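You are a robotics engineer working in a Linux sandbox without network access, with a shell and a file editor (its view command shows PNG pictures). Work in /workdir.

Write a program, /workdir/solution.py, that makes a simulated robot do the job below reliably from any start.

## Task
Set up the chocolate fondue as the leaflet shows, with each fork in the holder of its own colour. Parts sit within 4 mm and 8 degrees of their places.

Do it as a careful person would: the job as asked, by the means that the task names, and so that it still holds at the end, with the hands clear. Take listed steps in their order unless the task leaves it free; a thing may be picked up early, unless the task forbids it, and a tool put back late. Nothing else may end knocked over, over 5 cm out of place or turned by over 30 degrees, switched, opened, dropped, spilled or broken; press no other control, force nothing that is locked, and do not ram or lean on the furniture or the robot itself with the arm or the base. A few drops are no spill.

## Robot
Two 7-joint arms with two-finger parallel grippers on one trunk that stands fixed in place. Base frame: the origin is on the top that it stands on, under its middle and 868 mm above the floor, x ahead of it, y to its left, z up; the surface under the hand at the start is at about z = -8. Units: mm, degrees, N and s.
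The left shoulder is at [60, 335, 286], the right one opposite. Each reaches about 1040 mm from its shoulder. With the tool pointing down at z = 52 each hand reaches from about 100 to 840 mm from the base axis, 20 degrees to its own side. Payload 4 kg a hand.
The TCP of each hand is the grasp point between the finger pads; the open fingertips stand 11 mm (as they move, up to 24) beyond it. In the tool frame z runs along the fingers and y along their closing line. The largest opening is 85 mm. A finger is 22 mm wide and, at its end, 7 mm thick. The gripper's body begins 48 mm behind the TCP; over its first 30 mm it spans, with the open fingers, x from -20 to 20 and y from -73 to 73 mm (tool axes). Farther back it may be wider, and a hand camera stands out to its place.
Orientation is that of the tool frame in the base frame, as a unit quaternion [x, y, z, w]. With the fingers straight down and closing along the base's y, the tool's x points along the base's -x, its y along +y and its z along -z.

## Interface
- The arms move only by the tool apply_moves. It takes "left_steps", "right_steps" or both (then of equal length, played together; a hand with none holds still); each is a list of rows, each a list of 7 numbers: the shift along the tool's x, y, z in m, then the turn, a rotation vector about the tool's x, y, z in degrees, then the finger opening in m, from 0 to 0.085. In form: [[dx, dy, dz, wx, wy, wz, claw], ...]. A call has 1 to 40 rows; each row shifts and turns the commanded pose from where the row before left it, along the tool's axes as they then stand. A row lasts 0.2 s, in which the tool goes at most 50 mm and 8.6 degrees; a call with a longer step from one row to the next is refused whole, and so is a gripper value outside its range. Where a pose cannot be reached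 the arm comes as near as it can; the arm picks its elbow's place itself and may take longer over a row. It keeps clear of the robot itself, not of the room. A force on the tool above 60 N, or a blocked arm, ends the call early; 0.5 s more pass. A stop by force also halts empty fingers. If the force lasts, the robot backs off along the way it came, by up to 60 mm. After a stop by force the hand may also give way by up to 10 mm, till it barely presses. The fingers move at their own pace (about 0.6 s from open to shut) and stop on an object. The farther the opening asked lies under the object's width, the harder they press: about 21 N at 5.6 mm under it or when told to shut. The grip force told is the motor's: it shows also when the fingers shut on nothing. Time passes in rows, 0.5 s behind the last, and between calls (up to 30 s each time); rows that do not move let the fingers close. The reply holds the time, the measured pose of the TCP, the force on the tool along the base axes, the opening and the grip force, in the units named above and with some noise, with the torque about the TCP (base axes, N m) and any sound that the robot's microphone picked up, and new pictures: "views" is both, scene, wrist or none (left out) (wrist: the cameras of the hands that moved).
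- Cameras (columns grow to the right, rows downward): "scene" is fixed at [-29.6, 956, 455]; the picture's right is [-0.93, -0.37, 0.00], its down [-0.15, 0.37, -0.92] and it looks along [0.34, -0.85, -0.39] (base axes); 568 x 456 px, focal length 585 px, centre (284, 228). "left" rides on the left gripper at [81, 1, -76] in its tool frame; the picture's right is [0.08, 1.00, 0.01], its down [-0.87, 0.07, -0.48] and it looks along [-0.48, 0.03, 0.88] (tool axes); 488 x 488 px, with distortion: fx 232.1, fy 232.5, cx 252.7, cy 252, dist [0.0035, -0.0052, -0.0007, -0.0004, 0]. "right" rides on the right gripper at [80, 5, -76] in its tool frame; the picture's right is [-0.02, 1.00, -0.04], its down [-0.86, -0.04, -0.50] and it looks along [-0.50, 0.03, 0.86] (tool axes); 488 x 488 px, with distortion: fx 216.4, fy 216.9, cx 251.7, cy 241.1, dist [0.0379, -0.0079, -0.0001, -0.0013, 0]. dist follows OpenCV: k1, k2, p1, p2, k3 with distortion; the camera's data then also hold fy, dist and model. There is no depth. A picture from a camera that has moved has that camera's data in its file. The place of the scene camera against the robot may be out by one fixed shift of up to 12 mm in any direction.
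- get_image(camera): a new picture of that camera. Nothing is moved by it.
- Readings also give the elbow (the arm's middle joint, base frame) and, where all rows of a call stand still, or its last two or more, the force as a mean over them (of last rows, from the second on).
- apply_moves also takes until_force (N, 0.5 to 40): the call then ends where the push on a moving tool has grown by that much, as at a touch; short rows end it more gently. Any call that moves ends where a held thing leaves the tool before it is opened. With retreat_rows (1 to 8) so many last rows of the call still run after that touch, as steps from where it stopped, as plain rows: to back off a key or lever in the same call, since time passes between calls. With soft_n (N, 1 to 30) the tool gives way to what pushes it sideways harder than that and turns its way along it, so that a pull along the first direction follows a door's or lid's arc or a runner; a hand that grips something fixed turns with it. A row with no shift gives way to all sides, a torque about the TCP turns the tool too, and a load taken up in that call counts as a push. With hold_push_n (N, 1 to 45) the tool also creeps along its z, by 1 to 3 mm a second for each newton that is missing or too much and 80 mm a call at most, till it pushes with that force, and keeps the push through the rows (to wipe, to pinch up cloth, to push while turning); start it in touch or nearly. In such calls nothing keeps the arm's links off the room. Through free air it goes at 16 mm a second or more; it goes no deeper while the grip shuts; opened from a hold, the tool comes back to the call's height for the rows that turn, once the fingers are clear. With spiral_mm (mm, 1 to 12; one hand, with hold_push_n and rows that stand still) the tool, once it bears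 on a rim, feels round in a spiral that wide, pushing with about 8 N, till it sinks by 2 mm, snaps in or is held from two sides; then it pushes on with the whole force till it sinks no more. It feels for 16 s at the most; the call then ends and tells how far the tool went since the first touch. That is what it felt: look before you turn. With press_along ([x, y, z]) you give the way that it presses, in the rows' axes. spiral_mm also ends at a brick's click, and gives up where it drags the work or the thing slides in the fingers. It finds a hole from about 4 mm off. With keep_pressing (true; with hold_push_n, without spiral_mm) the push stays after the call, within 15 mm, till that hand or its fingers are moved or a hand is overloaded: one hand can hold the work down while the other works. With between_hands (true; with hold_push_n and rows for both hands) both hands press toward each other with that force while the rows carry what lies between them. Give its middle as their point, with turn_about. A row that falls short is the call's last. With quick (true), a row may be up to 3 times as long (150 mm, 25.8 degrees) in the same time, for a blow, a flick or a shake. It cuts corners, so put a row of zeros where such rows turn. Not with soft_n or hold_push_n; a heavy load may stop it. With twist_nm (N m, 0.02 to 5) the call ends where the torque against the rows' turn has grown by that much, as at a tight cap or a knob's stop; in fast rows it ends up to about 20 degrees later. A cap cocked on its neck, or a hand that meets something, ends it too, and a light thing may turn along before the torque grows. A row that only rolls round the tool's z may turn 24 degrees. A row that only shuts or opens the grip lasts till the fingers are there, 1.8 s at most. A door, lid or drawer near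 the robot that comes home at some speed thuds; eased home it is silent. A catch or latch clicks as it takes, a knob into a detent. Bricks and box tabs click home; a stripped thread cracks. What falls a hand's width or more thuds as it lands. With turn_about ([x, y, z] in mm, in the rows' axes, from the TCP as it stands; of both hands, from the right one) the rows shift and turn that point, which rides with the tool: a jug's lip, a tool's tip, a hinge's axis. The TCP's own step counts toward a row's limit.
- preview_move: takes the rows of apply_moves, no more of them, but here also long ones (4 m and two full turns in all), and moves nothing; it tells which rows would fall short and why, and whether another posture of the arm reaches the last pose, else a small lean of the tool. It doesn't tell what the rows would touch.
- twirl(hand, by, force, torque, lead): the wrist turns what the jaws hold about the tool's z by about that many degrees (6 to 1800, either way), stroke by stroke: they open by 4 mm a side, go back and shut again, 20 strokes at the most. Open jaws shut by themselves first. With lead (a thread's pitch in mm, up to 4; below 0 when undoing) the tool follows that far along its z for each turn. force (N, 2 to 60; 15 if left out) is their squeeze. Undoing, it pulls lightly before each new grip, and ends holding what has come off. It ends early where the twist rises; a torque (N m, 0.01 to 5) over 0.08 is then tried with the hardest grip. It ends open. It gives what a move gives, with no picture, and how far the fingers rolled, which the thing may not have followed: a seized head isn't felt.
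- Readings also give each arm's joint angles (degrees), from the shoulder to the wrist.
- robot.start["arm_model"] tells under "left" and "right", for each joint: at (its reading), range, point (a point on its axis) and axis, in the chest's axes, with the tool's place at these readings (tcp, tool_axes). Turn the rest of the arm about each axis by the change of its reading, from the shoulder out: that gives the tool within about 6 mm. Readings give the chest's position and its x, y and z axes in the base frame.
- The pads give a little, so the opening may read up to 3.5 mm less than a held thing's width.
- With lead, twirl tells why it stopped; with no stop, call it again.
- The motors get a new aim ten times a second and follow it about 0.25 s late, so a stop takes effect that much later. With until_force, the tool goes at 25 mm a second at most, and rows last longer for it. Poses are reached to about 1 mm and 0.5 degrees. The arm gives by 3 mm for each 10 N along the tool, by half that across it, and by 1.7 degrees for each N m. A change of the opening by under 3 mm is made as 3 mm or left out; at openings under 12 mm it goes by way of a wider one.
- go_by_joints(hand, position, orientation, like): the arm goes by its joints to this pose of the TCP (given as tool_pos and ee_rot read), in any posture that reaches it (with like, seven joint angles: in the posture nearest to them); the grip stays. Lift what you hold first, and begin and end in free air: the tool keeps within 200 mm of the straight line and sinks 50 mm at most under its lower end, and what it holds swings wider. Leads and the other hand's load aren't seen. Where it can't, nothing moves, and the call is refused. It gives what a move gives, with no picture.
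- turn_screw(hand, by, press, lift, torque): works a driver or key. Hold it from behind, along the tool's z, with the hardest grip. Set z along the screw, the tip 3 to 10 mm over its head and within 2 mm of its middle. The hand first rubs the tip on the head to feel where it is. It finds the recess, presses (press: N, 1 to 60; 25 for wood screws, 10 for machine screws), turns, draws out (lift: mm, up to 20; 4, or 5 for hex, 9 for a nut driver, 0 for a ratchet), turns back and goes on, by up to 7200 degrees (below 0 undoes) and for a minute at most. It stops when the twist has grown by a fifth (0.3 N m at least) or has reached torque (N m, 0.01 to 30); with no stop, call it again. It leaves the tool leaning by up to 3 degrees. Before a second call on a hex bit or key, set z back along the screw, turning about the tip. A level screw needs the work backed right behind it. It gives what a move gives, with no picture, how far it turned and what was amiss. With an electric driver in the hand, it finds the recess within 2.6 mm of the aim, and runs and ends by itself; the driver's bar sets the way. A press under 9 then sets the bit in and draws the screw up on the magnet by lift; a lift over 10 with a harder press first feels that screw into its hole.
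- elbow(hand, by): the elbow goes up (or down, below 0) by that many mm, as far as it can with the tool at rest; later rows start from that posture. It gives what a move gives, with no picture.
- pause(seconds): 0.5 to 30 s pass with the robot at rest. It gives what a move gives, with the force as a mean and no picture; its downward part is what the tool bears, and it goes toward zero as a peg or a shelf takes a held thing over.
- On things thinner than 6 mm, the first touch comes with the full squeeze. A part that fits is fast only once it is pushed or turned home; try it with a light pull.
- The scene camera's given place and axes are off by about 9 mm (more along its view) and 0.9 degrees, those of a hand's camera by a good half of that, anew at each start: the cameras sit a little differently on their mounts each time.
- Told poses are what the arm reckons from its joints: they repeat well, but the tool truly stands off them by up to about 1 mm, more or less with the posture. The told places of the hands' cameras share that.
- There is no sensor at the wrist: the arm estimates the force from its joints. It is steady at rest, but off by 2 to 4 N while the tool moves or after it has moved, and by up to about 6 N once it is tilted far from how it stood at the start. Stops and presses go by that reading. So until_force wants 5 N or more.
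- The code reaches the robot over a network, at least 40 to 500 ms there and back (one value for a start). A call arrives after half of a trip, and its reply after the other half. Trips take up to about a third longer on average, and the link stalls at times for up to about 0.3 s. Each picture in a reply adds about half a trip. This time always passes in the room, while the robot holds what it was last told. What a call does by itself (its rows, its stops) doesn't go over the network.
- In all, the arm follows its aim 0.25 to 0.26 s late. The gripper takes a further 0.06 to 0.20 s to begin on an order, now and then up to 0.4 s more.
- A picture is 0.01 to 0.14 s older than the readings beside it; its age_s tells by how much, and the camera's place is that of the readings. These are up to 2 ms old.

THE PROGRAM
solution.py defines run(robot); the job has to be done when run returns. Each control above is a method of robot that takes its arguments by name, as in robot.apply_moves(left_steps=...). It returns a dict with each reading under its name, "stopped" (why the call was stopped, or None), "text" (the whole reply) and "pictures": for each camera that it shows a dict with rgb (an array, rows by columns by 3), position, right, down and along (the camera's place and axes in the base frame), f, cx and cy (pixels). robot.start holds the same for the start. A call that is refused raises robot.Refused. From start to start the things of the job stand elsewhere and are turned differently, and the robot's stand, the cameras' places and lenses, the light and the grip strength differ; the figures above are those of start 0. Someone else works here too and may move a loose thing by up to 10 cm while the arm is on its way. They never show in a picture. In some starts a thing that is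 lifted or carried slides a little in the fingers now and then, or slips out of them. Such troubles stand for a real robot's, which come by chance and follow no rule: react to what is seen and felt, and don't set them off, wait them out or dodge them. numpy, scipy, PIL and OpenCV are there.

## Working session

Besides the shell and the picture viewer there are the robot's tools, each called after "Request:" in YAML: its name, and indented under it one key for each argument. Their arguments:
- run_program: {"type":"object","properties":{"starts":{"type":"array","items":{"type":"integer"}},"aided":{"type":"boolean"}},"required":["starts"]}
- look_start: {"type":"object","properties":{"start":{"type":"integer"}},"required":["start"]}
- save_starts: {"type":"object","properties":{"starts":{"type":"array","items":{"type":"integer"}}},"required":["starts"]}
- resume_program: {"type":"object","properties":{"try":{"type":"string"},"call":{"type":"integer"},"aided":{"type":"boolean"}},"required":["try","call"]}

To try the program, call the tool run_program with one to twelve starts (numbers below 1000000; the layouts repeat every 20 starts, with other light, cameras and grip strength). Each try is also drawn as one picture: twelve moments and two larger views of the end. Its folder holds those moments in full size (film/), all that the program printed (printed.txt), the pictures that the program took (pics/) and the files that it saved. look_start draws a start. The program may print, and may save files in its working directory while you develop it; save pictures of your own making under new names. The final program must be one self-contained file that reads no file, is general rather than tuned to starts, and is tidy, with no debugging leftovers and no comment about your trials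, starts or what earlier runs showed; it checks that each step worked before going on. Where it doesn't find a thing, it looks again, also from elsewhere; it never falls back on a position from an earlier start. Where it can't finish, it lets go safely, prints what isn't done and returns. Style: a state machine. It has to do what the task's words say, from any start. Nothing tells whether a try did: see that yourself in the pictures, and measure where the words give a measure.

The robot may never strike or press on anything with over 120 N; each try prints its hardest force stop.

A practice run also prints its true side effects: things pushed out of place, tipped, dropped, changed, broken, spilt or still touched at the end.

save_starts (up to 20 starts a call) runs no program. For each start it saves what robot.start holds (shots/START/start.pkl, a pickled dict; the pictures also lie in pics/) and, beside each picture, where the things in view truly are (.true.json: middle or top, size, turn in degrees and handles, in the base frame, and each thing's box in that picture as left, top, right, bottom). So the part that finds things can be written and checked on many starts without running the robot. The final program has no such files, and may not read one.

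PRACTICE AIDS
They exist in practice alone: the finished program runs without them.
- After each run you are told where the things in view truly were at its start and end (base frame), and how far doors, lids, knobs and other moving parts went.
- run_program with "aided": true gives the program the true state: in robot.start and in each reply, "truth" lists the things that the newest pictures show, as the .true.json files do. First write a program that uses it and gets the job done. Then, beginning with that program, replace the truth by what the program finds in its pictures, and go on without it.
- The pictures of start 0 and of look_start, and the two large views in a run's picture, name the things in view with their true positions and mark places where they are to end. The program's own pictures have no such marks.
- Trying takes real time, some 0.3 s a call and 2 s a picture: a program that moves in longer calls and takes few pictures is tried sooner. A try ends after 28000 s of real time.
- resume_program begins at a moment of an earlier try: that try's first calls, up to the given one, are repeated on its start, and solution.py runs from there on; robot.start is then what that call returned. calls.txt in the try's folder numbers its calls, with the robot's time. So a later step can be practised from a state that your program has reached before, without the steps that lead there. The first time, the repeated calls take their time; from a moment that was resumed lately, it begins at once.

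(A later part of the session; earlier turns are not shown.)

```bash
cd /workdir && cat src/80_task.py
```

```text
# ---------------------------------------------------------------- the job

@dataclass
class Step:
    """One part to be put in its place."""
    name: str
    kind: Kind
    spot: np.ndarray        # where its origin ends, in the base's axes at the nominal size
    entry: float            # how far above that it first meets its seat
    cover: str = None       # the later part that hides it
    placed: Item = None
    tries: int = 0          # how often it has been let go in its place
    rests: int = 0          # how often it has been set down on the way
    failed: list = field(default_factory=list)      # tool poses at which picking it up went wrong


def leaflet_steps(base):
    steps = [Step(CUP.name, CUP, 0 * UP, 5, FLAME.name),
             Step(TUB.name, TUB, 3 * UP, 23, FLAME.name),
             Step(FLAME.name, FLAME, 25 * UP, 12, POT.name),
             *[Step(f"leg {k + 1}", LEG, spot, 15, RING.name) for k, spot in enumerate(SOCKET_SPOTS[[2, 0, 1]])],
             Step(RING.name, RING, 86.5 * UP, 13, POT.name),
             Step(POT.name, POT, 80 * UP, 14),
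             *[Step(FORKS[colour].name, FORKS[colour], base.holders[colour], 39)
               for colour in sorted(COLOURS, key=lambda colour: base.holders[colour][0])]]
    k = base.size
    return [replace(step, kind=step.kind.scaled(k), spot=step.spot * k, entry=step.entry * k) for step in steps]


class Fondue:
    """The state machine.  Each state does one thing, checks it, and returns the next state."""
    MOST_SETBACKS, MOST_TRIES, MOST_AUDITS = 25, 5, 4
    ZONES = {"left": 330.0, "middle": 0.0, "right": -300.0}     # along the board, from the base
    ASIDES = ((0, 0), (0, 0), (2, 0), (-2, 0), (4, 0), (0, 0), (-4, 0), (0, 2), (0, -2),       # along and across the pads
              (6, 0), (-6, 0), (3, 1.5), (-3, 1.5), (3, -1.5), (-3, -1.5), (0, 0))

    def __init__(self, robot):
        self.link = Link(robot)
        self.arms = {name: Arm(self.link, name) for name in ("left", "right")}
        self.arm = None         # the arm at work; the other one is parked
        self.slab = None        # rough pose of the granite
        self.bases = {}         # the base as each hand's camera has measured it
        self.steps, self.loose, self.glass = [], [], []
        self.step = self.plan = self.target = None
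        self.direct = True      # whether the plan ends in the part's place, or only at a rest on the board
        self.grasped = self.in_hand = None      # the carried part in tool axes: as taken, and as last seen
        self.second_go = False  # whether the carried part has already met with trouble
        self.setbacks = self.audits = 0

    def run(self):
        state = self.find_base
        while state:
            try:
                state = state()
            except Trouble as trouble:
                print(f"{self.step.name if self.step else 'looking round'}: {trouble}")
                self.setbacks += 1
                if state == self.finish:
                    break
                state = self.recover
            if state and self.setbacks >= self.MOST_SETBACKS:
                state = self.finish
        left_over = [step.name for step in self.steps if not step.placed] if self.steps else ["everything"]
        print("Not done: " + ", ".join(left_over) if left_over else "The fondue is set up.")

    # -- getting about

    @property
    def base(self):
        return self.bases.get(self.arm.name) or self.bases["left"]

    def parts(self):
        return self.loose + [step.placed for step in self.steps if step.placed]

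    def things(self):
        base = self.base
        fittings = Item(BOARD_FITTINGS.scaled(base.size), base.pose.moved(-SLAB_THICKNESS * base.size * UP))
        return [Item(BASE.scaled(base.size), base.pose), fittings, *self.glass, *self.parts()]

    def terrain(self, without=None):
        return Terrain(self.base.ground(surroundings=True), [thing for thing in self.things() if thing is not without])

    def way(self, terrain, start, goal, load=None):
        """A route that stays above every loose part which someone could have pushed into it, even if the load slides."""
        line = np.linspace(start[:2], goal[:2], 20)
        tops = [item.top for item in self.loose if norm(line - item.pose.p[:2]).min() < 220]
        body = np.concatenate(hand_points(85))
        if load:
            body = np.concatenate([body, load.surface(5), load.surface(5) + max(0, load.kind.slack - 30) * UP])
        return route(self.arm, terrain, start, goal, body, max(tops, default=0) + 12)

    def fly(self, goal):
        arm = self.arm
        if self.bases:
            arm.travel(self.way(self.terrain(), arm.stance, arm.stance_at(goal)), still=2)
        else:
            arm.travel([arm.stance_at(goal)], still=2)

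    def bring(self, goal):
        """Flies with the part in the fingers."""
        arm, load = self.arm, Item(self.step.kind, self.in_hand)
        arm.travel(self.way(self.terrain(), arm.stance, arm.stance_at(goal), load), still=2)

    def look_from(self, goal):
        self.fly(goal)
        return self.arm.look()

    def park(self):
        side = self.arm.side
        self.arm.unwind(Pose(np.array([150, 800, 420.0]), frame(-100)) if side > 0
                        else Pose(np.array([330, -620, 370.0]), frame(-170)))

    def stand_by(self):
        """Brings the working arm into an easy posture high over its side of the board."""
        side = self.arm.side
        tool = Pose(np.array([340, 130 + 230 * side, 370.0]), frame(-165 if side > 0 else -140))
        if self.arm.tool.p[2] < 360:
            self.fly(tool)
        self.arm.unwind(tool)

    def take_over(self, arm):
        if arm is not self.arm:
            self.stand_by()
            self.park()
            self.arm = arm
            self.stand_by()
        elif abs(arm.reading("joint angles")[2]) > 60:
            self.stand_by()

    # -- looking

    def confirm(self, item, views, spread=(2, 2, 0.5, 1, 1, 2)):
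        """An item's pose as the views show it; False if it is not about where it was, None if they do not tell."""
        kind, others = item.kind, [thing for thing in self.things() if thing is not item]
        found = fit(kind, item.pose, views, spread, others=others)
        if kind.tips_over and item.pose.lean < 10:
            rim = Pose(item.pose(HOLDER_HEIGHT * UP))
            starts = [rim.nudged(np.r_[0, 0, 0, lean]) @ rim.inverse() @ item.pose for lean in (0 * UP, *polar(3.5, around(6)))]
            found = max([found] + [fit(kind, start, views, (1.5, 1.5, 0.3, 3, 3, 0), (5, 3, 2, 1.2), others, pivot=rim)
                                   for start in starts], key=lambda other: other.support)
        if found.count < 15 + 15 * len(views):
            return None
        if kind.period > 120 and len(views) > 2:
            found.pose = turned_to_key(kind, found.pose, views)
        return found.pose if convincing(kind, found, views) else False

    def missing(self):
        """The kinds of the parts that are still needed and whose place is not known."""
        kinds = [step.kind for step in self.steps if not step.placed]
        for item in self.loose:
            kinds.pop([kind.name for kind in kinds].index(item.kind.name))
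        return kinds

    def scan(self, zone, again):
        """Looks at one zone of the board from several sides and brings the list of loose parts up to date."""
        middle = self.base.pose.p[1] + self.ZONES[zone]
        if zone != "middle":
            self.take_over(self.arms[zone])
        self.arm.opening = 85
        height, yaw = (280 if zone == "left" else 330) + 25 * again, -90 - 25 * again
        spots = [(380, -120), (250, -120), (250, 10), (380, 10), (380, 140), (250, 140)]
        views = [self.look_from(camera_at([x + 25 * again, middle + y, height], yaw, -10)) for x, y in spots]
        centre = np.array([320, middle, self.base.board_level])
        for item in [i for i in self.loose if abs(i.pose.p[1] - middle) < 200]:
            if self.confirm(item, views) is False:
                self.loose.remove(item)
        for kind in self.missing():
            found = self.find_standing(kind, views, centre, 200)
            if found:
                self.loose.append(Item(kind, found.pose))
        if zone == "left":
            self.glass = [find_glass(views, self.base)]
        return views, centre

    def find_standing(self, kind, views, centre, half):
        """The fit of a part of this kind that stands round `centre` or on the base and is not yet known, or None."""
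        base = self.base
        levels = base.board_level + np.array([0, BLOCK_HEIGHT if kind.name == RING.name else -BOARD_THICKNESS]) * base.size
        spots = [spot for z in levels for spot in candidates(kind, views, [*centre[:2], z], (half, half), 5)]
        spots += candidates(kind, views, base.pose.p, (90, 135), 3)
        spots += [candidates(kind, views, base.pose(step.spot), (15, 15), 1)[0]
                  for step in self.steps if step.kind.name == kind.name and (step.tries or step is self.step)]
        known, ground = [thing for thing in self.things() if thing.kind.name == kind.name], base.ground()
        spots = [(score - (max(ground[Terrain.cells(point)] - point[2], 0) / 30) ** 2, point) for score, point in spots]
        for score, point in sorted(spots, key=first, reverse=True):
            if score > kind.least[0] and all(norm(item.pose.p - point) > 12 for item in known):
                found = settle(kind, point, views, self.things())
                if convincing(kind, found, views) and all(norm((i.pose.p - found.pose.p)[:2]) > 10 for i in known):
                    return found
        return None

    def find_fallen(self, kind, views, centre, half):
        """The likeliest fit of a part of this kind in any posture round `centre`."""
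        base = self.base
        ground = base.ground()
        for arm in self.arms.values():
            ground[norm(Terrain.points()[..., :2] - arm.shoulder[:2]) < 85] = 300
        space = np.concatenate([grid(Pose(np.array([*centre[:2], base.board_level + z])), half, half, 4).reshape(-1, 3)
                                for z in range(-8, 130, 6)])
        holders = Item(Kind("holders", BASE.tubes[:4]).scaled(base.size), base.pose)
        likeness = Likeness(kind, views, [holders, *self.parts()], Terrain(ground, self.things()))
        return fit_fallen(likeness, space[space[:, 2] > ground[Terrain.cells(space)]])

    def look_round(self, point, floor):
        """Close views of a point from the four easiest sides, with the hand above the floor."""
        terrain, hand = self.terrain(), np.concatenate(hand_points(70))
        stations = {arm: [] for arm in self.arms.values()}
        for heading in around(7) + 7 * self.setbacks:
            options = [(off, tool.moved(max(0, terrain.lift_needed(tool(hand)), floor - tool(hand)[:, 2].min()) * UP))
                       for off, tool in close_views(point, heading)]
            for arm, best in stations.items():
                best.append(max(((arm.ease(tool) - 0.5 * off, tool) for off, tool in options), key=first))
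        stations = {arm: sorted(best, key=first)[-4:] for arm, best in stations.items()}
        self.take_over(max(stations, key=lambda arm: min(stations[arm][0][0], 12) + (arm is self.arm)))
        arm = self.arm
        arm.opening = 85
        tools = [tool for _, tool in stations[arm] if arm.ease(tool) > 2]
        return [self.look_from(tool) for tool in sorted(tools, key=lambda tool: arm.stance_at(tool)[3])]

    def inspect(self, item):
        """Looks closely at a loose item that is in doubt.  Corrects its pose, or strikes it off."""
        views = self.look_round(item.middle, item.top + 15)
        self.loose.remove(item)
        if len(views) >= 3:
            found = self.find_standing(item.kind, views, item.middle, 130)
            if not found or found.support < 0.7:
                fallen = self.find_fallen(item.kind, views, item.middle, 110)
                found = fallen if fallen.support > (found.support + 0.1 if found else 0.44) else found
            if found:
                vague = found.pose.lean > 45 and found.lead < (0.03 if found.support > 0.66 else 0.1)
                self.loose.append(Item(item.kind, found.pose, item.inspections + 1, vague))

    def in_place(self, step, pose):
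        off = self.base.pose.inverse() @ pose
        turned = abs(wrap(off.yaw, step.kind.period)) if step.kind.period > 90 else 0
        half_way = step.kind.height / 2 * UP
        middle_off = norm(off(half_way) - step.spot - half_way) if step.tries < self.MOST_TRIES else 0
        return max(norm(off.p - step.spot), middle_off) < 3.4 + 0.1 * step.tries and max(off.lean, turned) < 6.5

    def gone(self, step, views):
        """Whether the views show that a placed part is no longer there."""
        hidden = any(other.placed for other in self.steps if other.name == step.cover)
        return bool(step.placed) and not hidden and self.confirm(step.placed, views) is False

    def measure(self, steps, views):
        """Measures placed parts.  One that is off its place or is not seen there counts as loose again."""
        for step, pose in [(step, self.confirm(step.placed, views, (2, 2, 2, 2, 2, 3))) for step in steps]:
            item = step.placed
            item.pose = pose or item.pose
            if not (pose and self.in_place(step, pose)):
                step.placed = None
                self.loose.append(item)
            if not pose:
                self.inspect(item)

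    def holding(self):
        return 0.3 * self.step.kind.grip.width < self.arm.gap < self.step.kind.grip.width + 3.5

    def check_hold(self, view, slide=0.0):
        """Makes sure that the part is still in the fingers, and measures how it sits there now.

        `slide` is how far it may have slid down in them.
        """
        if not self.holding():
            raise Trouble("it slipped out of the fingers")
        kind, tool = self.step.kind, view.tool
        found = fit(kind, tool @ self.grasped, [view], kind.grip.play, pivot=tool)
        if slide:
            slid = fit(kind, (tool @ self.in_hand).moved(-slide * UP), [view], kind.grip.play, pivot=tool)
            if slid.support > max(found.support + 0.12, kind.least[1]) and slid.count > 25:
                found, self.grasped = slid, tool.inverse() @ slid.pose
        if found.support >= kind.least[1]:
            self.in_hand = tool.inverse() @ found.pose

    # -- states

    def find_base(self):
        for self.arm in (self.arms["right"], self.arms["left"]):
            self.arm.travel([np.r_[self.arm.tool.p[:2], 360, self.arm.stance[3:]]])
            self.park()
        self.stand_by()
        for x, y in ((290, 60), (330, -60), (350, 200), (420, 60)):
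            self.slab = find_granite(self.look_from(camera_at([x, y, 380], -110, -15)), 22.0)
            if self.slab:
                return self.measure_base
        raise Trouble("the granite base is not in sight")

    def measure_base(self):
        """Calibrates the working arm's camera on the granite, and measures the base with it."""
        arm = self.arm
        heading = (-95 if arm.side > 0 else 5) - 5 * (self.setbacks % 3)
        orbit = [(330, 0, -10), (200, 0, 25), (215, -45, -22), (150, -90, 0), (240, -135, -15), (200, -180, 25)]
        stations = [looking_at(self.slab.p, distance, heading + yaw, tilt) for distance, yaw, tilt in orbit]
        stations += [camera_at(self.slab.p + (x, y * arm.side, 270), yaw, -5)
                     for x, y, yaw in ((60, 170, -150 + 30 * arm.side), (0, -110, -125 - 15 * arm.side))]
        views = [self.look_from(station) for station in stations]
        views = views[3:] + views[:3]
        result = calibrate(views, self.slab)
        if result is None:
            raise Trouble("the views of the granite do not agree")
        arm.mounting, own, level = result
        slab = Pose(np.array([*self.slab.p[:2], level]), self.slab.R)
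        arm.white = white_balance(views, slab)
        for view, extra in zip(views, own):
            view.adjust(arm.mounting + extra, arm.white)
        base = self.bases[arm.name] = Base(views, slab)
        self.slab, self.steps = base.pose, self.steps or leaflet_steps(base)
        return self.survey

    def survey(self):
        self.scan(self.arm.name, 0)
        if len(self.bases) < 2:
            self.take_over(self.arms["right"])
            return self.measure_base
        self.step = self.steps[0]
        return self.search if self.missing() else self.choose

    def search(self):
        """Looks for the parts whose place is not known, first where the hand is."""
        offset = self.arm.tool.p[1] - self.base.pose.p[1]
        for again, zone in product((0, 1), sorted(self.ZONES, key=lambda zone: abs(self.ZONES[zone] - offset))):
            views, centre = self.scan(zone, again)
            for kind in self.missing():
                found = self.find_fallen(kind, views, centre, 210)
                if found.support > 0.47 - 0.17 * again:
                    self.loose.append(Item(kind, found.pose))
                    self.inspect(self.loose[-1])
            if not self.missing():
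                break
        if all(item.kind.name != self.step.kind.name for item in self.loose):
            print(f"{self.step.name}: not found")
            return self.finish
        return self.choose

    def choose(self):
        """Takes the next step of the leaflet, and plans which arm does it and how."""
        self.step = step = next((step for step in self.steps if not step.placed), None)
        if step is None:
            self.audits += 1
            return self.audit if self.audits <= self.MOST_AUDITS else self.finish
        items = [item for item in self.loose if item.kind.name == step.kind.name]
        for item in items:
            if self.in_place(step, item.pose):
                step.placed = item
                self.loose.remove(item)
                return self.choose
        if not items:
            return self.search
        items = [item for item in items if self.in_seat(item)] or items
        fallen, upright = ([item for item in items if (item.pose.lean > 45) == lies] for lies in (True, False))
        for group, rest in product((fallen, upright), (None, 0, 90)):
            self.direct = rest is None
            plans = [plan for item in group for plan in self.plans_for(item, rest)]
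            best = min(plans, key=lambda plan: plan.cost + 4 * (plan.arm is not self.arm), default=None)
            for self.plan in sorted(plans, key=lambda plan: (plan.arm is not best.arm, plan.cost)):
                self.take_over(self.plan.arm)
                if self.arm.can_follow(self.rehearsal()):
                    return self.approach
        return self.shove

    def in_seat(self, item):
        return norm(item.pose.p - self.base.pose(self.step.spot)) < 7 and item.pose.lean < 10

    def plans_for(self, item, rest):
        """Plans that take the item to its place, or else to a rest on the board at that lean."""
        step, terrain = self.step, self.terrain(without=item)
        tall, vague = step.kind.height > step.kind.grip.width, item.vague and step.rests < 2
        if {None: vague, 0: vague or tall or item.pose.lean < 45, 90: item.pose.lean < 45}[rest]:
            return []
        body = Item(step.kind, Pose(np.zeros(3))).surface(5)

        def targets(arm, held):
            base = self.bases[arm.name]
            if rest is None:
                return [base.pose @ Pose(step.spot, spin(yaw)) for yaw in np.arange(0, 360, step.kind.period or 15)]
            return [pose for pose in resting_places(base, step.kind, held, rest)
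                    if norm(pose.p - item.pose.p) > 30 and terrain.clearance(pose(body) + 18 * UP) >= 15]

        return [plan for arm in self.arms.values() for plan in plan_grasps(arm, item, terrain, targets, step.failed)]

    def shove(self):
        """Where no grip fits: pushes the part gently into the open, once it has been seen from close by."""
        item = next(item for item in self.loose if item.kind.name == self.step.kind.name)
        terrain, failed = self.terrain(without=item), self.step.failed
        ways = [way for arm in self.arms.values() if item.inspections and not self.in_seat(item)
                for way in plan_shoves(arm, item, terrain, self.base.board_level, failed) if way[0] < np.inf]
        if ways:
            _, arm, tool, shift = min(ways, key=first)
            failed.append(tool)
            self.take_over(arm)
            self.fly(self.over(tool))
            arm.set_fingers(0)
            if arm.feel_to(tool, 3) < 3:
                item.pose = item.pose.moved(shift - unit(shift) * arm.feel_to(tool.moved(shift), 3))
            arm.feel_to(self.over(arm.tool), 10)
        self.inspect(item)
        raise Trouble("neither hand could get hold of it")

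    def over(self, tool):
        """The pose straight above a tool's pose in which the hand is well clear of everything."""
        hand = np.concatenate([*hand_points(70), *finger_bodies(20)])
        return tool.moved(max(0, self.terrain().lift_needed(tool(hand))) * UP)

    def hover(self):
        """The stance over the planned grasp from which the part is looked at."""
        pick = self.plan.item.pose @ self.plan.held
        return self.arm.stance_at(pick.moved(self.terrain().lift_needed(pick(np.concatenate(hand_points(70)))) * UP))

    def rehearsal(self):
        """The stances of the whole planned step."""
        arm, plan, terrain = self.arm, self.plan, self.terrain(without=self.plan.item)
        pick, place = (arm.stance_at(pose @ plan.held) for pose in (plan.item.pose, plan.place))
        return (self.way(terrain, arm.stance, self.hover()) + [pick]
                + self.way(terrain, pick, place, Item(self.step.kind, plan.held.inverse())))

    def approach(self):
        """Goes over the part, and checks that it and its neighbours are still where they were."""
        arm, item = self.arm, self.plan.item
        arm.opening = 70
        hover = self.hover()
        arm.travel(self.way(self.terrain(), arm.stance, hover)[:-1], still=2)
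        views = [arm.look()]
        moved = [other for other in self.loose if norm(other.pose.p - item.pose.p) < 220
                 and not other.inspections and self.confirm(other, views) is False]
        if not moved:
            if arm.tool.p[2] > hover[2] + 10 and arm.feel_to(pose_of(hover), 10) > 3:
                self.step.failed.append(pose_of(hover))
                raise Trouble("something is in the way")
            views.append(arm.look())
            if self.confirm(item, views[1:]) or item.inspections > 1:
                item.pose = item.pose.lean < 45 and self.confirm(item, views) or item.pose
                return self.grasp
            arm.feel_to(views[0].tool, 10)
        for other in moved or [item]:
            print(f"The {other.kind.name} may have moved.")
            self.inspect(other)
        return self.search if self.missing() else self.choose

    def grasp(self):
        arm, item = self.arm, self.plan.item
        pick = item.pose @ self.plan.held
        self.step.failed.append(pick)
        arm.set_fingers(self.plan.opening)
        if arm.feel_to(pick, 5) > 3:
            raise Trouble("the fingers met something on the way down")
        self.loose.remove(item)
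        arm.set_fingers(0)
        if not self.holding():
            raise Trouble(f"the fingers shut to {arm.gap:.1f} mm")
        self.step.failed.pop()
        miss = arm.tool.inverse() @ pick
        self.in_hand = self.grasped = Pose(miss.p * (1, 0, 1), turn(rotvec(miss.R) * (0, 1, 0))) @ self.plan.held.inverse()
        self.check_hold(arm.look())
        return self.lift

    def lift(self):
        """Raises the part.  If it lay partly under something, it is then drawn out lengthwise."""
        arm, item = self.arm, self.plan.item
        self.second_go, self.target = False, self.plan.place
        if self.direct and self.in_seat(item) and item.kind.period < 90:
            return self.centre
        stopped = arm.move(arm.tool.moved(50 * UP), 8)
        self.check_hold(arm.look())
        if stopped:
            raise Trouble(stopped)
        if item.pose.lean > 45:
            terrain, body = self.terrain(), item.surface(5) + 50 * UP
            back = unit((arm.tool.p - item.middle) * (1, 1, 0))
            way_out = next((d for d in range(0, 130, 10) if terrain.clearance(body + d * back) >= 3), 0)
            arm.feel_to(arm.tool.moved(way_out * back), 8)
        return self.carry if self.direct else self.rest

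    def set_down(self, pose):
        """Puts the carried part down by touch."""
        arm = self.arm
        home = pose @ self.in_hand.inverse()
        self.bring(home.moved(75 * UP))
        arm.feel_to(home.moved(-9 * UP), 3)
        self.loose.append(Item(self.step.kind, pose))
        self.let_go(self.loose[-1])

    def let_go(self, item):
        arm = self.arm
        arm.set_fingers(item.kind.grip.width + RELEASE_PLAY)
        self.in_hand = None
        arm.feel_to(arm.tool.moved((item.top - arm.tool.p[2] + 90) * UP), 10)

    def rest(self):
        """Sets the part down on the board, to take it anew."""
        self.setbacks += 1
        self.step.rests += 1
        self.set_down(self.plan.item.pose if self.direct else self.plan.place)
        self.inspect(self.loose[-1])
        return self.choose

    def carry(self):
        """Takes the part over its place, and looks once more at the base."""
        arm, base = self.arm, self.base
        goal = self.plan.place.moved((self.step.entry + max(32, self.step.kind.slack)) * UP) @ self.in_hand.inverse()
        self.bring(goal)
        view = arm.look()
        self.check_hold(view)
        self.target = (base.seen_in(view) or base.pose) @ base.pose.inverse() @ self.plan.place
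        return self.seat

    def seat(self):
        """Lowers the part into its place by touch.

        An early touch means that it is on the rim or has slid down in the fingers.  Unless it is seen to have slid,
        which does not show on rods or black iron, it is tried further aside till it sinks well below the rim.
        """
        arm, step, rim = self.arm, self.step, 0.0
        axes, telling = spin(arm.stance[3])[:, :2], step.kind.coat[0] != "iron" and not step.kind.slender
        for aside in self.ASIDES:
            final = self.target.moved(axes @ aside) @ self.in_hand.inverse()
            arm.feel_to(final.moved((arm.tool.p - final.p) * UP), 10)
            if arm.feel_to(final.moved(-9 * UP), 2) < 3:
                raise Trouble("it met no seat")
            short = arm.tool.p[2] - final.p[2]
            self.check_hold(arm.look(), short if telling and 2.5 < short < step.kind.slack else 0)
            part = arm.tool @ self.in_hand
            deep = part.p[2] - self.target.p[2] < max(2.8, step.entry / 2, step.entry - 12)
            if (deep or rim - short > max(6, 0.7 * step.entry)) and part.lean < 4:
                return self.centre if step.kind.tips_over else self.release
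            rim = max(rim, short)
            arm.feel_to(arm.tool.moved((step.entry + 5) * UP), 5)
        raise Trouble("it did not go all the way in")

    def centre(self):
        """Shifts the part within its seat.  A fork is laid along its holder's wall, where it stays nearly upright."""
        arm = self.arm
        part = arm.tool @ self.in_hand
        goal = Pose(np.r_[self.target.p[:2], part.p[2] + 1], spin(part.yaw))
        if self.step.kind.tips_over:
            side = arm.tool.R[:, 1] * (-1) ** self.step.tries
            goal = goal.nudged(np.r_[2.0 * side, 1.2 * np.cross(UP, side)])
        arm.move(goal @ self.in_hand.inverse(), 3, until_force=2 * TOUCH)
        return self.release

    def release(self):
        step = self.step
        step.placed, step.tries = Item(step.kind, self.plan.place), step.tries + 1
        self.let_go(step.placed)
        return self.verify

    def verify(self):
        """Measures the part that was let go, and checks that the earlier ones are still there."""
        self.arm.set_fingers(70)
        views = [self.base.anchor(self.arm.look())]
        self.measure([self.step], views)
        return self.audit if self.step.name == "leg 3" or any(self.gone(s, views) for s in self.steps) else self.choose

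    def audit(self):
        """Looks at the set-up from several sides, and measures the pot and the forks once more."""
        views = [self.base.anchor(view) for view in self.look_round(self.base.pose(120 * UP), self.base.pose.p[2] + 200)]
        self.measure([step for step in self.steps[:-5] if self.gone(step, views)]
                     + [step for step in self.steps[-5:] if step.placed], views)
        return self.finish if all(step.placed for step in self.steps) else self.choose

    def recover(self):
        """After trouble: goes on with the part if it is still held, else backs off and looks round."""
        if len(self.bases) < 2:
            return self.measure_base if self.bases else self.find_base
        arm = self.arm
        if self.in_hand and self.holding():
            arm.feel_to(arm.tool.moved(25 * UP), 8)
            self.second_go = not self.second_go
            return self.carry if self.direct and self.second_go else self.rest
        self.in_hand = None
        arm.set_fingers(max(arm.opening, arm.gap + 8))
        arm.feel_to(arm.tool.moved(60 * UP), 10)
        return self.search if self.step else self.choose

    def finish(self):
        """Sets down what is still held, and takes the hand away."""
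        if self.in_hand and self.holding():
            self.set_down(self.plan.item.pose)
        self.stand_by()
        self.park()
        return None


def run(robot):
    Fondue(robot).run()
```

```bash
cd /workdir && cat src/10_head.py src/35_kit.py src/50_arm.py; cat exp6.py; cat dev.py; cat lf.sh lv.sh
```

```text
"""Sets up the chocolate fondue as its leaflet shows.

Order: burner cup, fuel tub, flame ring, three legs, pot ring, pot, four forks.
All positions come from the hand cameras, which are first calibrated on the
speckles of the granite base.  A state machine then takes each part through
find, grasp, carry, seat, release and verify.  Units: mm, degrees, N.
"""
from dataclasses import dataclass, field, replace
from itertools import product

import cv2
import numpy as np
from scipy.optimize import least_squares
from scipy.spatial.transform import Rotation
# ---------------------------------------------------------------- the kit, at its nominal size

@dataclass
class Tube:
    """An upright rod or ring within a part."""
    z0: float
    z1: float
    radius: float
    hole: float = 0.0
    x: float = 0.0
    y: float = 0.0
    top_radius: float = None
    marked: tuple = ()      # radii of the circles on its top that show against the part itself
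    drawn: bool = True      # False if it only stands in for a shape's bulk

    def __post_init__(self):
        if self.top_radius is None:
            self.top_radius = self.radius

    def scaled(self, k):
        return Tube(*(k * v for v in (self.z0, self.z1, self.radius, self.hole, self.x, self.y, self.top_radius)),
                    tuple(k * r for r in self.marked), self.drawn)


@dataclass
class Grip:
    """How a part is held: across its middle, or by its wall at `offset` from the middle."""
    width: float
    tips: tuple             # heights for the lowest fingertip corner, the best one first
    offset: float = 0.0
    lying: tuple = ()       # the best, lowest and highest place on its axis at which to take it when it lies
    play: tuple = (1.5, 0.3, 1.5, 0.4, 2, 0.4)      # how much it may settle in the fingers, along and about the tool's axes

    def scaled(self, k):
        return replace(self, width=k * self.width, tips=tuple(k * z for z in self.tips), offset=k * self.offset,
                       lying=tuple(k * z for z in self.lying))


@dataclass
class Kind:
    """What a part looks like.  Its origin is the middle of its underside."""
    name: str
    tubes: list
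    probes: list = ()       # (paint, height, inner radius, outer radius, weight): what to look for
    may_lean: float = 3.0   # how far from upright it is commonly found
    tips_over: bool = False     # whether it stands only by leaning on its holder
    period: float = 0.0     # the turn after which it looks the same; 0 if it is round
    key: tuple = None       # (paint, points, share): at least that share of the points shows the paint; -1: none does
    coat: tuple = None      # (paint, range of heights, radius): where that paint shows from any side
    grip: Grip = None
    least: tuple = (0, 0)   # the least score of the probes and the least share of edges that count as seeing it

    def scaled(self, k):
        return replace(self, tubes=[t.scaled(k) for t in self.tubes],
                       grip=self.grip and self.grip.scaled(k),
                       coat=self.coat and (self.coat[0], np.multiply(self.coat[1], k), self.coat[2] * k),
                       key=self.key and (self.key[0], self.key[1] * k, self.key[2]),
                       probes=[(paint, z * k, r0 * k, r1 * k, w) for paint, z, r0, r1, w in self.probes])

    @property
    def height(self):
        return max(t.z1 for t in self.tubes)

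    @property
    def slender(self):
        return self.height > 5 * self.radius

    @property
    def slack(self):
        """How far it can slide down in the fingers before it leaves them."""
        return self.height - self.grip.tips[0]

    @property
    def radius(self):
        return max(np.hypot(t.x, t.y) + max(t.radius, t.top_radius) for t in self.tubes)


COLOURS = ("red", "green", "blue", "yellow")
SLAB_HALF = np.array([130.0, 82.0])
SLAB_THICKNESS = 18.2
OWN_ERROR = np.array([0.35, 0.35, 0.35, 0.06, 0.06, 0.06])
HOLDER_SPOTS = np.array([[x * 110.2, y * 39.4, 0] for x in (-1, 1) for y in (-1, 1)])
HOLDER_HEIGHT = 38.8
SOCKET_SPOTS = polar(61.05, np.array([90, 210, 330]))
SOCKET_HEIGHT = 14.65
ROD_PLAY, WALL_PLAY = (0.2, 0.2, 1, 0.15, 0.15, 0.1), (2, 1, 2, 2, 3, 2)

BASE = Kind("granite base",
            [Tube(0, HOLDER_HEIGHT, 11.27, 4.3, x, y, marked=(4.3,)) for x, y, _ in HOLDER_SPOTS]
            + [Tube(0, SOCKET_HEIGHT, 10.3, 5, x, y) for x, y, _ in SOCKET_SPOTS] + [Tube(0, 4.95, 30.4, 26.6)])
CUP = Kind("burner cup", [Tube(0, 25, 25.4, 22.2, marked=(25.4, 22.2)), Tube(0, 2.5, 22.5)],
           [("rim", 25, 21, 26.5, 1), ("grey", 25, 0, 24, 0.4), ("grey", 25, 29, 34, -0.3), ("iron", 25, 22, 25, -0.5)],
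           coat=("grey", (2, 23), 20), grip=Grip(50.8, (8, 13.5), lying=(17, 13, 17)), least=(0.78, 0.58))
TUB = Kind("fuel tub", [Tube(0, 33.7, 20.5, marked=(18.25,))], [("blue", 33.7, 0, 17, 1), ("blue", 33.7, 23, 28, -1)],
           may_lean=25, key=("blue", polar(15, around(16), 33.7), 0.55), coat=("grey", (3, 30), 12),
           grip=Grip(41, (23.5,), lying=(20, 12, 28)), least=(0.42, 0.4))
FLAME = Kind("flame ring", [Tube(0, 17.8, 27.9, 10.5, marked=(10.5,))],
             [("copper", 17.8, 12, 27, 0.9), ("copper", 17.8, 0, 8, -0.3), ("copper", 17.8, 32, 38, -0.7),
              ("rim", 17.8, 9, 12, 0.4)],
             period=45, key=("copper", polar(19.5, around(8), 17.8), -1), coat=("copper", (3, 15), 19),
             grip=Grip(55.8, (4,), lying=(13, 9, 13)), least=(0.6, 0.55))
LEG = Kind("leg", [Tube(0, 11, 4.2), Tube(11, 13.5, 4.6, top_radius=7.4), Tube(13.5, 86.5, 7.4), Tube(86.5, 94, 3.8),
                   Tube(94, 98.6, 3.8, top_radius=1.5)],
           [("iron", z, *band) for z in (20, 40, 60, 80) for band in ((0, 5, 0.25), (11, 15, -0.25))],
           coat=("iron", (15, 85), 0), grip=Grip(14.8, (35, 44, 54, 64), lying=(58, 14, 86), play=ROD_PLAY), least=(0.3, 0.48))
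RING = Kind("pot ring", [Tube(0, 7.6, 55, 45.5)] + [Tube(0, 7.6, 11.2, 5, x, y) for x, y, _ in SOCKET_SPOTS],
            [("iron", 6, 46, 54, 1), ("iron", 6, 28, 39, -0.7), ("iron", 6, 60, 68, -0.4)],
            period=120, key=("iron", np.concatenate([spot + polar(8, around(8), 6) for spot in SOCKET_SPOTS]), 0.4),
            coat=("iron", (2, 6), 50), grip=Grip(11.2, (-6,), 49.6, play=WALL_PLAY), least=(0.3, 0.55))
POT = Kind("pot", [Tube(0, 8, 43), Tube(8, 17.3, 46.5, top_radius=52.8), Tube(17.3, 66.6, 52.8, marked=(49.5, 52.8)),
                   *[Tube(48, 66, 9, x=x, drawn=False) for x in range(60, 104, 7)]],
           [("rim", 67, 49, 54, 1), ("red", 67, 0, 44, -0.4), ("red", 45, 50, 60, 0.6)], may_lean=12,
           period=360, key=("red", np.array([[x, y, 56] for x in range(66, 108, 6) for y in (-7, 0, 7)]), 0.4),
           coat=("red", (15, 60), 53), grip=Grip(6.6, (42,), 49.6, play=WALL_PLAY), least=(0.45, 0.45))
FORKS = {colour: Kind(f"{colour} fork",
                      [Tube(0, 44, 2.6, drawn=False), Tube(44, 90, 1.8), Tube(90, 96, 3.7, top_radius=5.8),
                       Tube(96, 133.5, 5.8, top_radius=5.9, marked=(5.9,)), Tube(133.5, 146.3, 5.9, top_radius=6.3),
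                       Tube(146.3, 153.5, 6.3, top_radius=4.7)],
                      [(colour, z, 0, 4, 1 / 3) for z in (138, 143, 148)] + [(colour, 143, 10, 14, -1)], may_lean=6, tips_over=True,
                      key=(colour, np.outer((138, 143, 148), UP), 0.5), coat=(colour, (136, 151), 0),
                      grip=Grip(12.2, (91, 101, 112, 122), lying=(110, 98, 146), play=ROD_PLAY), least=(0.55, 0.4))
         for colour in COLOURS}

GLASSES = [Kind("glass", [Tube(0, z + 7, 30, top_radius=40)], [("rim", z, r - 2.5, r + 1.5, 1)])
           for z in (66, 72, 78) for r in (32, 35)]
BLOCK_HEIGHT = 11.7
BOARD_FITTINGS = Kind("stands and blocks of the board, from under the base's middle",
                      [Tube(0, 12, 12, x=-171.5, y=y) for y in (4.5, 59.5, 113.5)]
                      + [Tube(0, 39, 12, x=x, y=-31) for x in (203, 262, 321, 380)]
                      + [Tube(0, BLOCK_HEIGHT, 7, x=x - 295, y=y + 65) for r in (40, 50, 60) for x, y, _ in polar(r, around(4))])
BOARD_MIDDLE, BOARD_HALF, BOARD_THICKNESS = np.array([0, 19.5]), np.array([435, 133]), 12.0


@dataclass(eq=False)
class Item:
    """A thing in the room."""
    kind: Kind
    pose: Pose
    inspections: int = 0    # how often it has been looked at from close by
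    vague: bool = False     # whether it is seen too poorly to tell its ends apart

    @property
    def middle(self):
        return self.pose(self.kind.height / 2 * UP)

    @property
    def top(self):
        return self.surface(5)[:, 2].max()

    def surface(self, step=1.4):
        points = []
        for t in self.kind.tubes:
            widest = max(t.radius, t.top_radius)
            a = around(int(6.3 * widest / step) + 4)
            for share in np.linspace(0, 1, int((t.z1 - t.z0) / step) + 2):
                outer, z = t.radius + share * (t.top_radius - t.radius), t.z0 + share * (t.z1 - t.z0)
                radii = np.append(np.arange(t.hole, outer, step), outer) if share in (0, 1) else [outer]
                points += [polar(r, a, z) + (t.x, t.y, 0) for r in radii]
        return self.pose(np.concatenate(points))
# ---------------------------------------------------------------- the arms

TOUCH = 7.0


class Trouble(Exception):
    """A step did not work."""


def pose_of(stance):
    """The pose of a stance: x, y, z, yaw, tilt and roll, where the yaw counts whole turns of the wrist too."""
    return Pose(stance[:3], frame(*stance[3:]))


def sweep(stances, speed=30.0, rate=7.0):
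    """Poses along straight lines through the stances, at most `speed` mm and `rate` degrees apart."""
    poses = []
    for a, b in zip(stances, stances[1:]):
        count = int(np.ceil(max(norm(b[:3] - a[:3]) / speed, np.abs(b[3:] - a[3:]).sum() / rate)))
        poses += [pose_of(a + (b - a) * (k + 1) / count) for k in range(count)]
    return poses


class Arm:
    UPPER_ARM, FOREARM, WRIST = 421.0, 314.5, 310.0
    CORNERS = np.array([[0, 75, -50], [0, -75, -50], [100, 0, -95], [82, 0, -155], [-60, 0, -100],
                        [46, 0, -310], [-46, 0, -310], [0, 46, -310], [0, -46, -310]])

    def __init__(self, link, name):
        self.link, self.name = link, name
        self.side = 1 if name == "left" else -1
        self.shoulder = np.array([60.0, 335.0 * self.side, 286.0])
        self.opening = 85.0
        self.mounting, self.white = np.zeros(6), np.ones(3)

    def reading(self, key):
        return np.array(self.link.reply[f"{self.name}_{key}"], float)

    @property
    def tool(self):
        return Pose(self.reading("tool_pos"), Rotation.from_quat(self.reading("ee_rot")).as_matrix())

    @property
    def gap(self):
        return float(self.reading("finger_gap"))

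    @property
    def stance(self):
        return self.stance_at(self.tool, self.reading("joint angles")[6])

    def stance_at(self, tool, wrist_roll=0.0):
        return np.r_[tool.p, angles(tool.R, self.bearing(tool) - 180 - self.side * wrist_roll)]

    def bearing(self, tool):
        wrist = tool.p - self.WRIST * tool.axis - self.shoulder
        return np.degrees(np.arctan2(wrist[1], wrist[0]))

    def ease(self, tool):
        """How far the arm is from its joint limits and from the other arm's column, roughly in degrees."""
        wrist = tool.p - self.WRIST * tool.axis - self.shoulder
        out, span = np.hypot(*wrist[:2]), norm(wrist)
        bend = (span ** 2 - self.UPPER_ARM ** 2 - self.FOREARM ** 2) / (2 * self.UPPER_ARM * self.FOREARM)
        if abs(bend) >= 1 or out < 110:
            return -90.0
        bend = np.arccos(bend)
        slope = np.arctan2(wrist[2], out) - np.arctan2(self.UPPER_ARM * np.sin(bend),
                                                       self.UPPER_ARM * np.cos(bend) + self.FOREARM)
        bearing = self.bearing(tool)
        forearm = polar(np.cos(slope), bearing, np.sin(slope))
        hinge = unit(np.cross(forearm, tool.axis))
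        pitch, twist, roll = np.degrees(np.arccos(np.clip(
            [forearm @ tool.axis, hinge @ polar(1, bearing + 90), -hinge @ tool.R[:, 1]], -1, 1)))
        bend = np.degrees(bend)
        room = norm(tool(self.CORNERS)[:, :2] - self.shoulder[:2] * (1, -1)).min() - 90
        return min(2 * (145 - bend), bend - 20, 117 - pitch, pitch - 12, 80 - twist, 0.6 * (172 - roll), 0.7 * room)

    def rows(self, poses):
        steps = [a.inverse() @ b for a, b in zip([self.tool] + poses, poses)]
        return {f"{self.name}_steps": np.array([[*s.p / 1000, *rotvec(s.R), self.opening / 1000] for s in steps]).tolist()}

    def can_follow(self, stances):
        """Whether the arm could go through the stances.  Nothing is moved."""
        if min(map(self.ease, sweep(stances))) < -15:
            return False
        poses = sweep([self.stance] + stances, 400, 60)
        return "fall short" not in self.link.ask("preview_move", **self.rows(poses))["text"]

    def follow(self, poses, still=1, views="none", **options):
        """Runs the tool through the poses.  Returns why the robot stopped early, or None."""
        poses = poses + [poses[-1] if poses else self.tool] * still
        while poses:
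            batch, poses = poses[:40], poses[40:]
            reply = self.link.call("apply_moves", **self.rows(batch), views="none" if poses else views, **options)
            if reply["stopped"]:
                return reply["stopped"]
            if not options and (norm(self.tool.p - batch[-1].p) > 8 or norm(rotvec(self.tool.R.T @ batch[-1].R)) > 3):
                raise Trouble(f"the {self.name} arm did not get where it was sent")
        return None

    def travel(self, stances, **options):
        """A move through free air."""
        stopped = self.follow(sweep([self.stance] + stances), **options)
        if stopped:
            raise Trouble(stopped)

    def move(self, goal, speed, **options):
        """A straight move to a pose nearby.  Returns why it stopped early, or None."""
        start = self.stance
        return self.follow(sweep([start, np.r_[goal.p, angles(goal.R, start[3])]], speed), **options)

    def feel_to(self, goal, speed):
        """Moves toward the goal till something is in the way.  Returns how far short of it the tool is."""
        for _ in range(4):
            before = self.tool.p
            if not self.move(goal, speed, until_force=TOUCH) or norm(self.tool.p - before) < 2:
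                break
        return norm(self.tool.p - goal.p)

    def set_fingers(self, opening):
        self.opening = float(np.clip(opening, 0, 85))
        self.follow([], still=2)

    def unwind(self, tool):
        """Goes to a pose in free air with the elbow upright."""
        bearing = self.bearing(tool)
        like = [-self.side * bearing, 15, 0, 85, 0, 80, self.side * (bearing - 180 - self.stance_at(tool)[3])]
        self.link.call("go_by_joints", hand=self.name, position=tool.p.tolist(), like=[float(a) for a in like],
                       orientation=Rotation.from_matrix(tool.R).as_quat().tolist())

    def look(self):
        self.follow([], views="wrist")
        if self.name not in self.link.reply["pictures"]:
            raise Trouble(f"the {self.name} camera gave no picture")
        view = View(self.link.reply["pictures"][self.name], self.tool, self.gap)
        view.adjust(self.mounting, self.white)
        return view


class Link:
    """The robot and its newest readings."""

    def __init__(self, robot):
        self.robot, self.reply = robot, robot.start

    def ask(self, control, **arguments):
        try:
            return getattr(self.robot, control)(**arguments)
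        except self.robot.Refused as refusal:
            raise Trouble(f"the robot refused {control}: {refusal}") from None

    def call(self, control, **arguments):
        self.reply = self.ask(control, **arguments)
        return self.reply
# drop some parts once on their way, then let the program recover; sometimes force a shove
_carry0=Fondue.carry
def _carry(self):
    if self.step.name not in _ST['drops']: return _carry0(self)
    _ST['drops'].remove(self.step.name); arm=self.arm; rng=_ST['rng']; _ST['shove']=_ST.get('force') and rng.random()<.4
    goal = self.plan.place.moved((self.step.entry + 32) * UP) @ self.in_hand.inverse()
    poses=sweep([arm.stance]+self.way(self.terrain(), arm.stance, arm.stance_at(goal), Item(self.step.kind, self.in_hand)))[:37]
    k=int(rng.integers(0,int(.6*len(poses))+1)); rows=arm.rows(poses[:k+3])
    for r in list(rows.values())[0][k:]: r[6]=min(arm.gap+14,85)/1000
    self.link.call('apply_moves',**rows,views='none'); _n('DROP',self.step.name,k,len(poses)); arm.set_fingers(0)
    raise Trouble('test drop')
Fondue.carry=_carry
_choose0=Fondue.choose
def _choose(self):
    if _ST.pop('shove',0) and not self.missing():
        self.loose.sort(key=lambda i:-i.inspections); _n('FORCED SHOVE'); return self.shove
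    return _choose0(self)
Fondue.choose=_choose
_run=run
def run(robot):
    rng=_ST['rng']=np.random.default_rng(int(np.sum(robot.start['pictures']['scene']['rgb'][:50]))); _ST['force']=FORCE
    _ST['drops']=[f'leg {rng.integers(1,4)}',str(rng.choice(COLOURS))+' fork']+[str(x) for x in rng.permutation(['burner cup','fuel tub','flame ring','pot ring'])[:3]]; _ST['most']=19; _run(robot)
FORCE=True
# ======================= DEV TAIL =======================
import pickle as _pk, time as _tm, traceback as _tb
_LOG=[]; _TXT=[]; _ST={'state':'', 'step':'','quiet':0}
def _f(v,d=1): return '['+' '.join(f'{x:.{d}f}' for x in np.ravel(v))+']'
def _n(*a): _TXT.append(' '.join(str(x) for x in a))
def _ps(p): return f'{_f(p.p)} lean {p.lean:.1f} yaw {p.yaw:.1f}'
_NM=lambda st:{'burner cup':'cup','fuel tub':'fuel','pot':'chocolate pot'}.get(st,st.replace('fork','dip').rstrip(' 123'))
_print=print
def print(*a): _n('PRINT',*a); 'test drop' in a[0] or _print(*[str(x)[:70] for x in a])
_ask=Link.ask
def _logged(self,control,**a):
    r=_ask(self,control,**a); h=a.get('hand') or ('left' if 'left_steps' in a else 'right'); _ST['n']=_ST.get('n',0)+1
    if control=='preview_move':
        if 'fall short' in r['text']: _n('  preview',r['text'][:170])
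        return r
    e={k:v for k,v in r.items() if k!='pictures'}; e['pictures']={}; e['n']=_ST['n']
    for c,p in (r.get('pictures') or {}).items():
        if c==h or c=='scene': e['pictures'][c]=dict(p)
    job=_ST['job']; e['in_hand']=job.in_hand and (job.in_hand.p,job.in_hand.R)
    _LOG.append((_ST['step'],_ST['state'],h,e))
    if _ST['state'] not in('find_base','measure_base','survey','search') or r['stopped'] or 'out of reach' in r['text']:
        R=Rotation.from_quat(r[h+'_ee_rot']).as_matrix()
        _n(f"  #{_ST['n']} {h[0]} {control[:2]} {len(a.get(h+'_steps',[]))}",*[k[:5] for k in a if k not in(h+'_steps','views','hand','position','like','orientation')],'p',_f(r[h+'_tool_pos']),'a',_f(angles(R,-150)),'F',_f(r[h+'_contact_force']),'gap',r[h+'_finger_gap'],'j',_f(r[h+'_joint angles'],0),'STOP '+str(r['stopped'])[:90] if r['stopped'] else '', 'PIC' if e['pictures'] else '')
        known=('t:','left_','right_','chest','left joints','right joints','head pan')
        for l in r['text'].split('\n'):
            if l.strip() and not l.startswith(known) and l.strip()!=str(r['stopped']): _n('     TEXT',l[:200])
        nm=_NM(_ST['step'])
        if e['pictures']:
            for t in r.get('truth') or []:
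                if nm and nm in t['name'] and 'centre' in t and (nm!='leg' or norm(np.array(t['centre'][:2])-r[h+'_tool_pos'][:2])<35): _n('     TRUE',t['name'],t['centre'],'z',t.get('foot_top_z'),'tilt',t.get('tilt'),'yaw',t.get('yaw'))
    return r
Link.ask=_logged
def _wrap(name):
    f=getattr(Fondue,name)
    def g(self,*a,**k):
        _ST['state']=name; _ST['step']=getattr(getattr(self,'step',None),'name',''); _n('==',_ST['step'],name,f"t={self.link.reply['t']}")
        out=f(self,*a,**k)
        if name=='measure_base':
            b=self.bases.get(self.arm.name); b and _n('  base',_ps(b.pose),round(b.size,4),_f(self.arm.mounting,2))
        if name in('survey',):
            for i in self.loose: _n('  loose',i.kind.name,_ps(i.pose))
        if name=='choose' and out==self.approach: P=self.plan; _n('  plan' if self.direct else '  plan REST',self.step.name,P.arm.name,_f(angles((P.item.pose@P.held).R,-150),0),'held',_f(angles(P.held.R),0),'open',round(P.opening),'cost',round(P.cost,1),'place',_ps(P.place))
        if name in('seat',) and self.in_hand: _n('  part rel target',_ps(self.target.inverse()@self.arm.tool@self.in_hand))
        return out
    g.__name__=name; setattr(Fondue,name,g)
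for _name in 'shove find_base measure_base survey search choose approach grasp lift carry seat centre rest release verify recover audit finish'.split():
    if hasattr(Fondue,_name): _wrap(_name)
_fit=fit
def fit(kind,pose,views,*a,**k):
    r=_fit(kind,pose,views,*a,**k)
    if 0: _n(f'   fit {kind.name} v{len(views)} sup {r.support:.2f} n {r.count} ok {int(convincing(kind,r,views))} d',_f(r.pose.p-pose.p),'rot',_f(rotvec(r.pose.R@pose.R.T)),'->',_ps(r.pose))
    return r
_conf=Fondue.confirm
def _c(self,item,views,*a):
    r=_conf(self,item,views,*a); f=_fit(item.kind,r or item.pose,views,(1,1,.5,.3,.3,.5),others=[t for t in self.things() if t is not item])
    if r is False or a or _ST['state'] not in('verify',): _n(f'   confirm {item.kind.name} v{len(views)} sup {f.support:.2f} n {f.count}',r and ('d '+_f(r.p-item.pose.p)+' -> '+_ps(r)+' mid '+_f(r(item.kind.height/2*UP)))); return r
Fondue.confirm=_c
_hold=Fondue.check_hold
def _h(self,view,*x):
    a,g=self.in_hand,self.grasped; _hold(self,view,*x); f=_fit(self.step.kind,view.tool@self.in_hand,[view],(.1,)*6,(1.2,))
    _n(f'   hold sup {f.support:.2f} n {f.count}','SLID' if g is not self.grasped else '','d',_f(self.in_hand.p-g.p),'rot',_f(rotvec(self.in_hand.R@g.R.T)),'->',_ps(view.tool@self.in_hand))
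Fondue.check_hold=_h
_insp=Fondue.inspect
def _i(self,item):
    st=_ST['state']; _ST['state']='inspect'; _n('   INSPECT',item.kind.name,'mid',_f(item.middle),'lean',round(item.pose.lean)); n=len(self.loose); _insp(self,item); _ST['state']=st
    _n('   INSPECTED',len(self.loose)==n and (_f(self.loose[-1].middle),round(float(self.loose[-1].pose.lean),1),'VAGUE'*int(self.loose[-1].vague),_f(self.loose[-1].pose.axis,2)))
Fondue.inspect=_i
_ff=Fondue.find_fallen
def _g(self,kind,*a):
    r=_ff(self,kind,*a); _n('   fallen',kind.name,f'{r.support:.2f} lead {r.lead:.3f} @{_f(r.pose(kind.height/2*UP),1)} lean {r.pose.lean:.1f} {_f(r.pose.axis,2)}'); return r
Fondue.find_fallen=_g
_fs=Fondue.find_standing
def _k(self,kind,*a):
    r=_fs(self,kind,*a); r and _n('   standing',kind.name,f'{r.support:.2f}',_ps(r.pose)); return r
Fondue.find_standing=_k
_seen=Base.seen_in
def _s(self,view,*a,**k):
    r=_seen(self,view,*a,**k); _n('   base seen',None if r is None else (_f(r.p-self.pose.p,2),round(float(r.yaw-self.pose.yaw),2))); return r
Base.seen_in=_s
def run(robot):
    job=_ST['job']=Fondue(robot); job.MOST_SETBACKS=_ST.get('most',10)
    try: job.run()
    except Exception: _n(_tb.format_exc()); _print(_tb.format_exc()[-600:])
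    finally:
        open('log.txt','w').write('\n'.join(_TXT)+'\n')
        for *_,e in _LOG:
            for p in e['pictures'].values(): p['rgb']=cv2.imencode('.jpg',np.ascontiguousarray(np.uint8(p['rgb'])[...,::-1]),[cv2.IMWRITE_JPEG_QUALITY,98,cv2.IMWRITE_JPEG_SAMPLING_FACTOR,cv2.IMWRITE_JPEG_SAMPLING_FACTOR_444])[1]
        _pk.dump(dict(log=_LOG,cal={h:(a.mounting,a.white) for h,a in job.arms.items()},bases={h:(b.pose.p,b.pose.R,b.size) for h,b in job.bases.items()}),open('log.pkl','wb'))
#!/bin/bash
# lf.sh RUN FROM TO : condensed log between two patterns
awk "/$2/{on=1} on{print} on&&/$3/{exit}" /workdir/runs/$1/log.txt | sed 's/ j \[[^]]*\]//; s/STOP stopped in row.*/STOP/; s/np.float64//' | grep -v "^  #.*gap [0-9.]* *\(PIC\)\?$\|^==.*\(choose\|recover\|release\|grasp\|lift\)\|^  loose\|base seen (" | cut -c1-170
#!/bin/bash
# lv.sh RUN PATTERN N
grep -A$3 -m1 "$2" /workdir/runs/$1/log.txt | sed 's/ j \[[^]]*\]//; s/STOP stopped in row/STOP/; s/ (\(left\|right\) hand): the force on the tool.*//' | cut -c1-165
```

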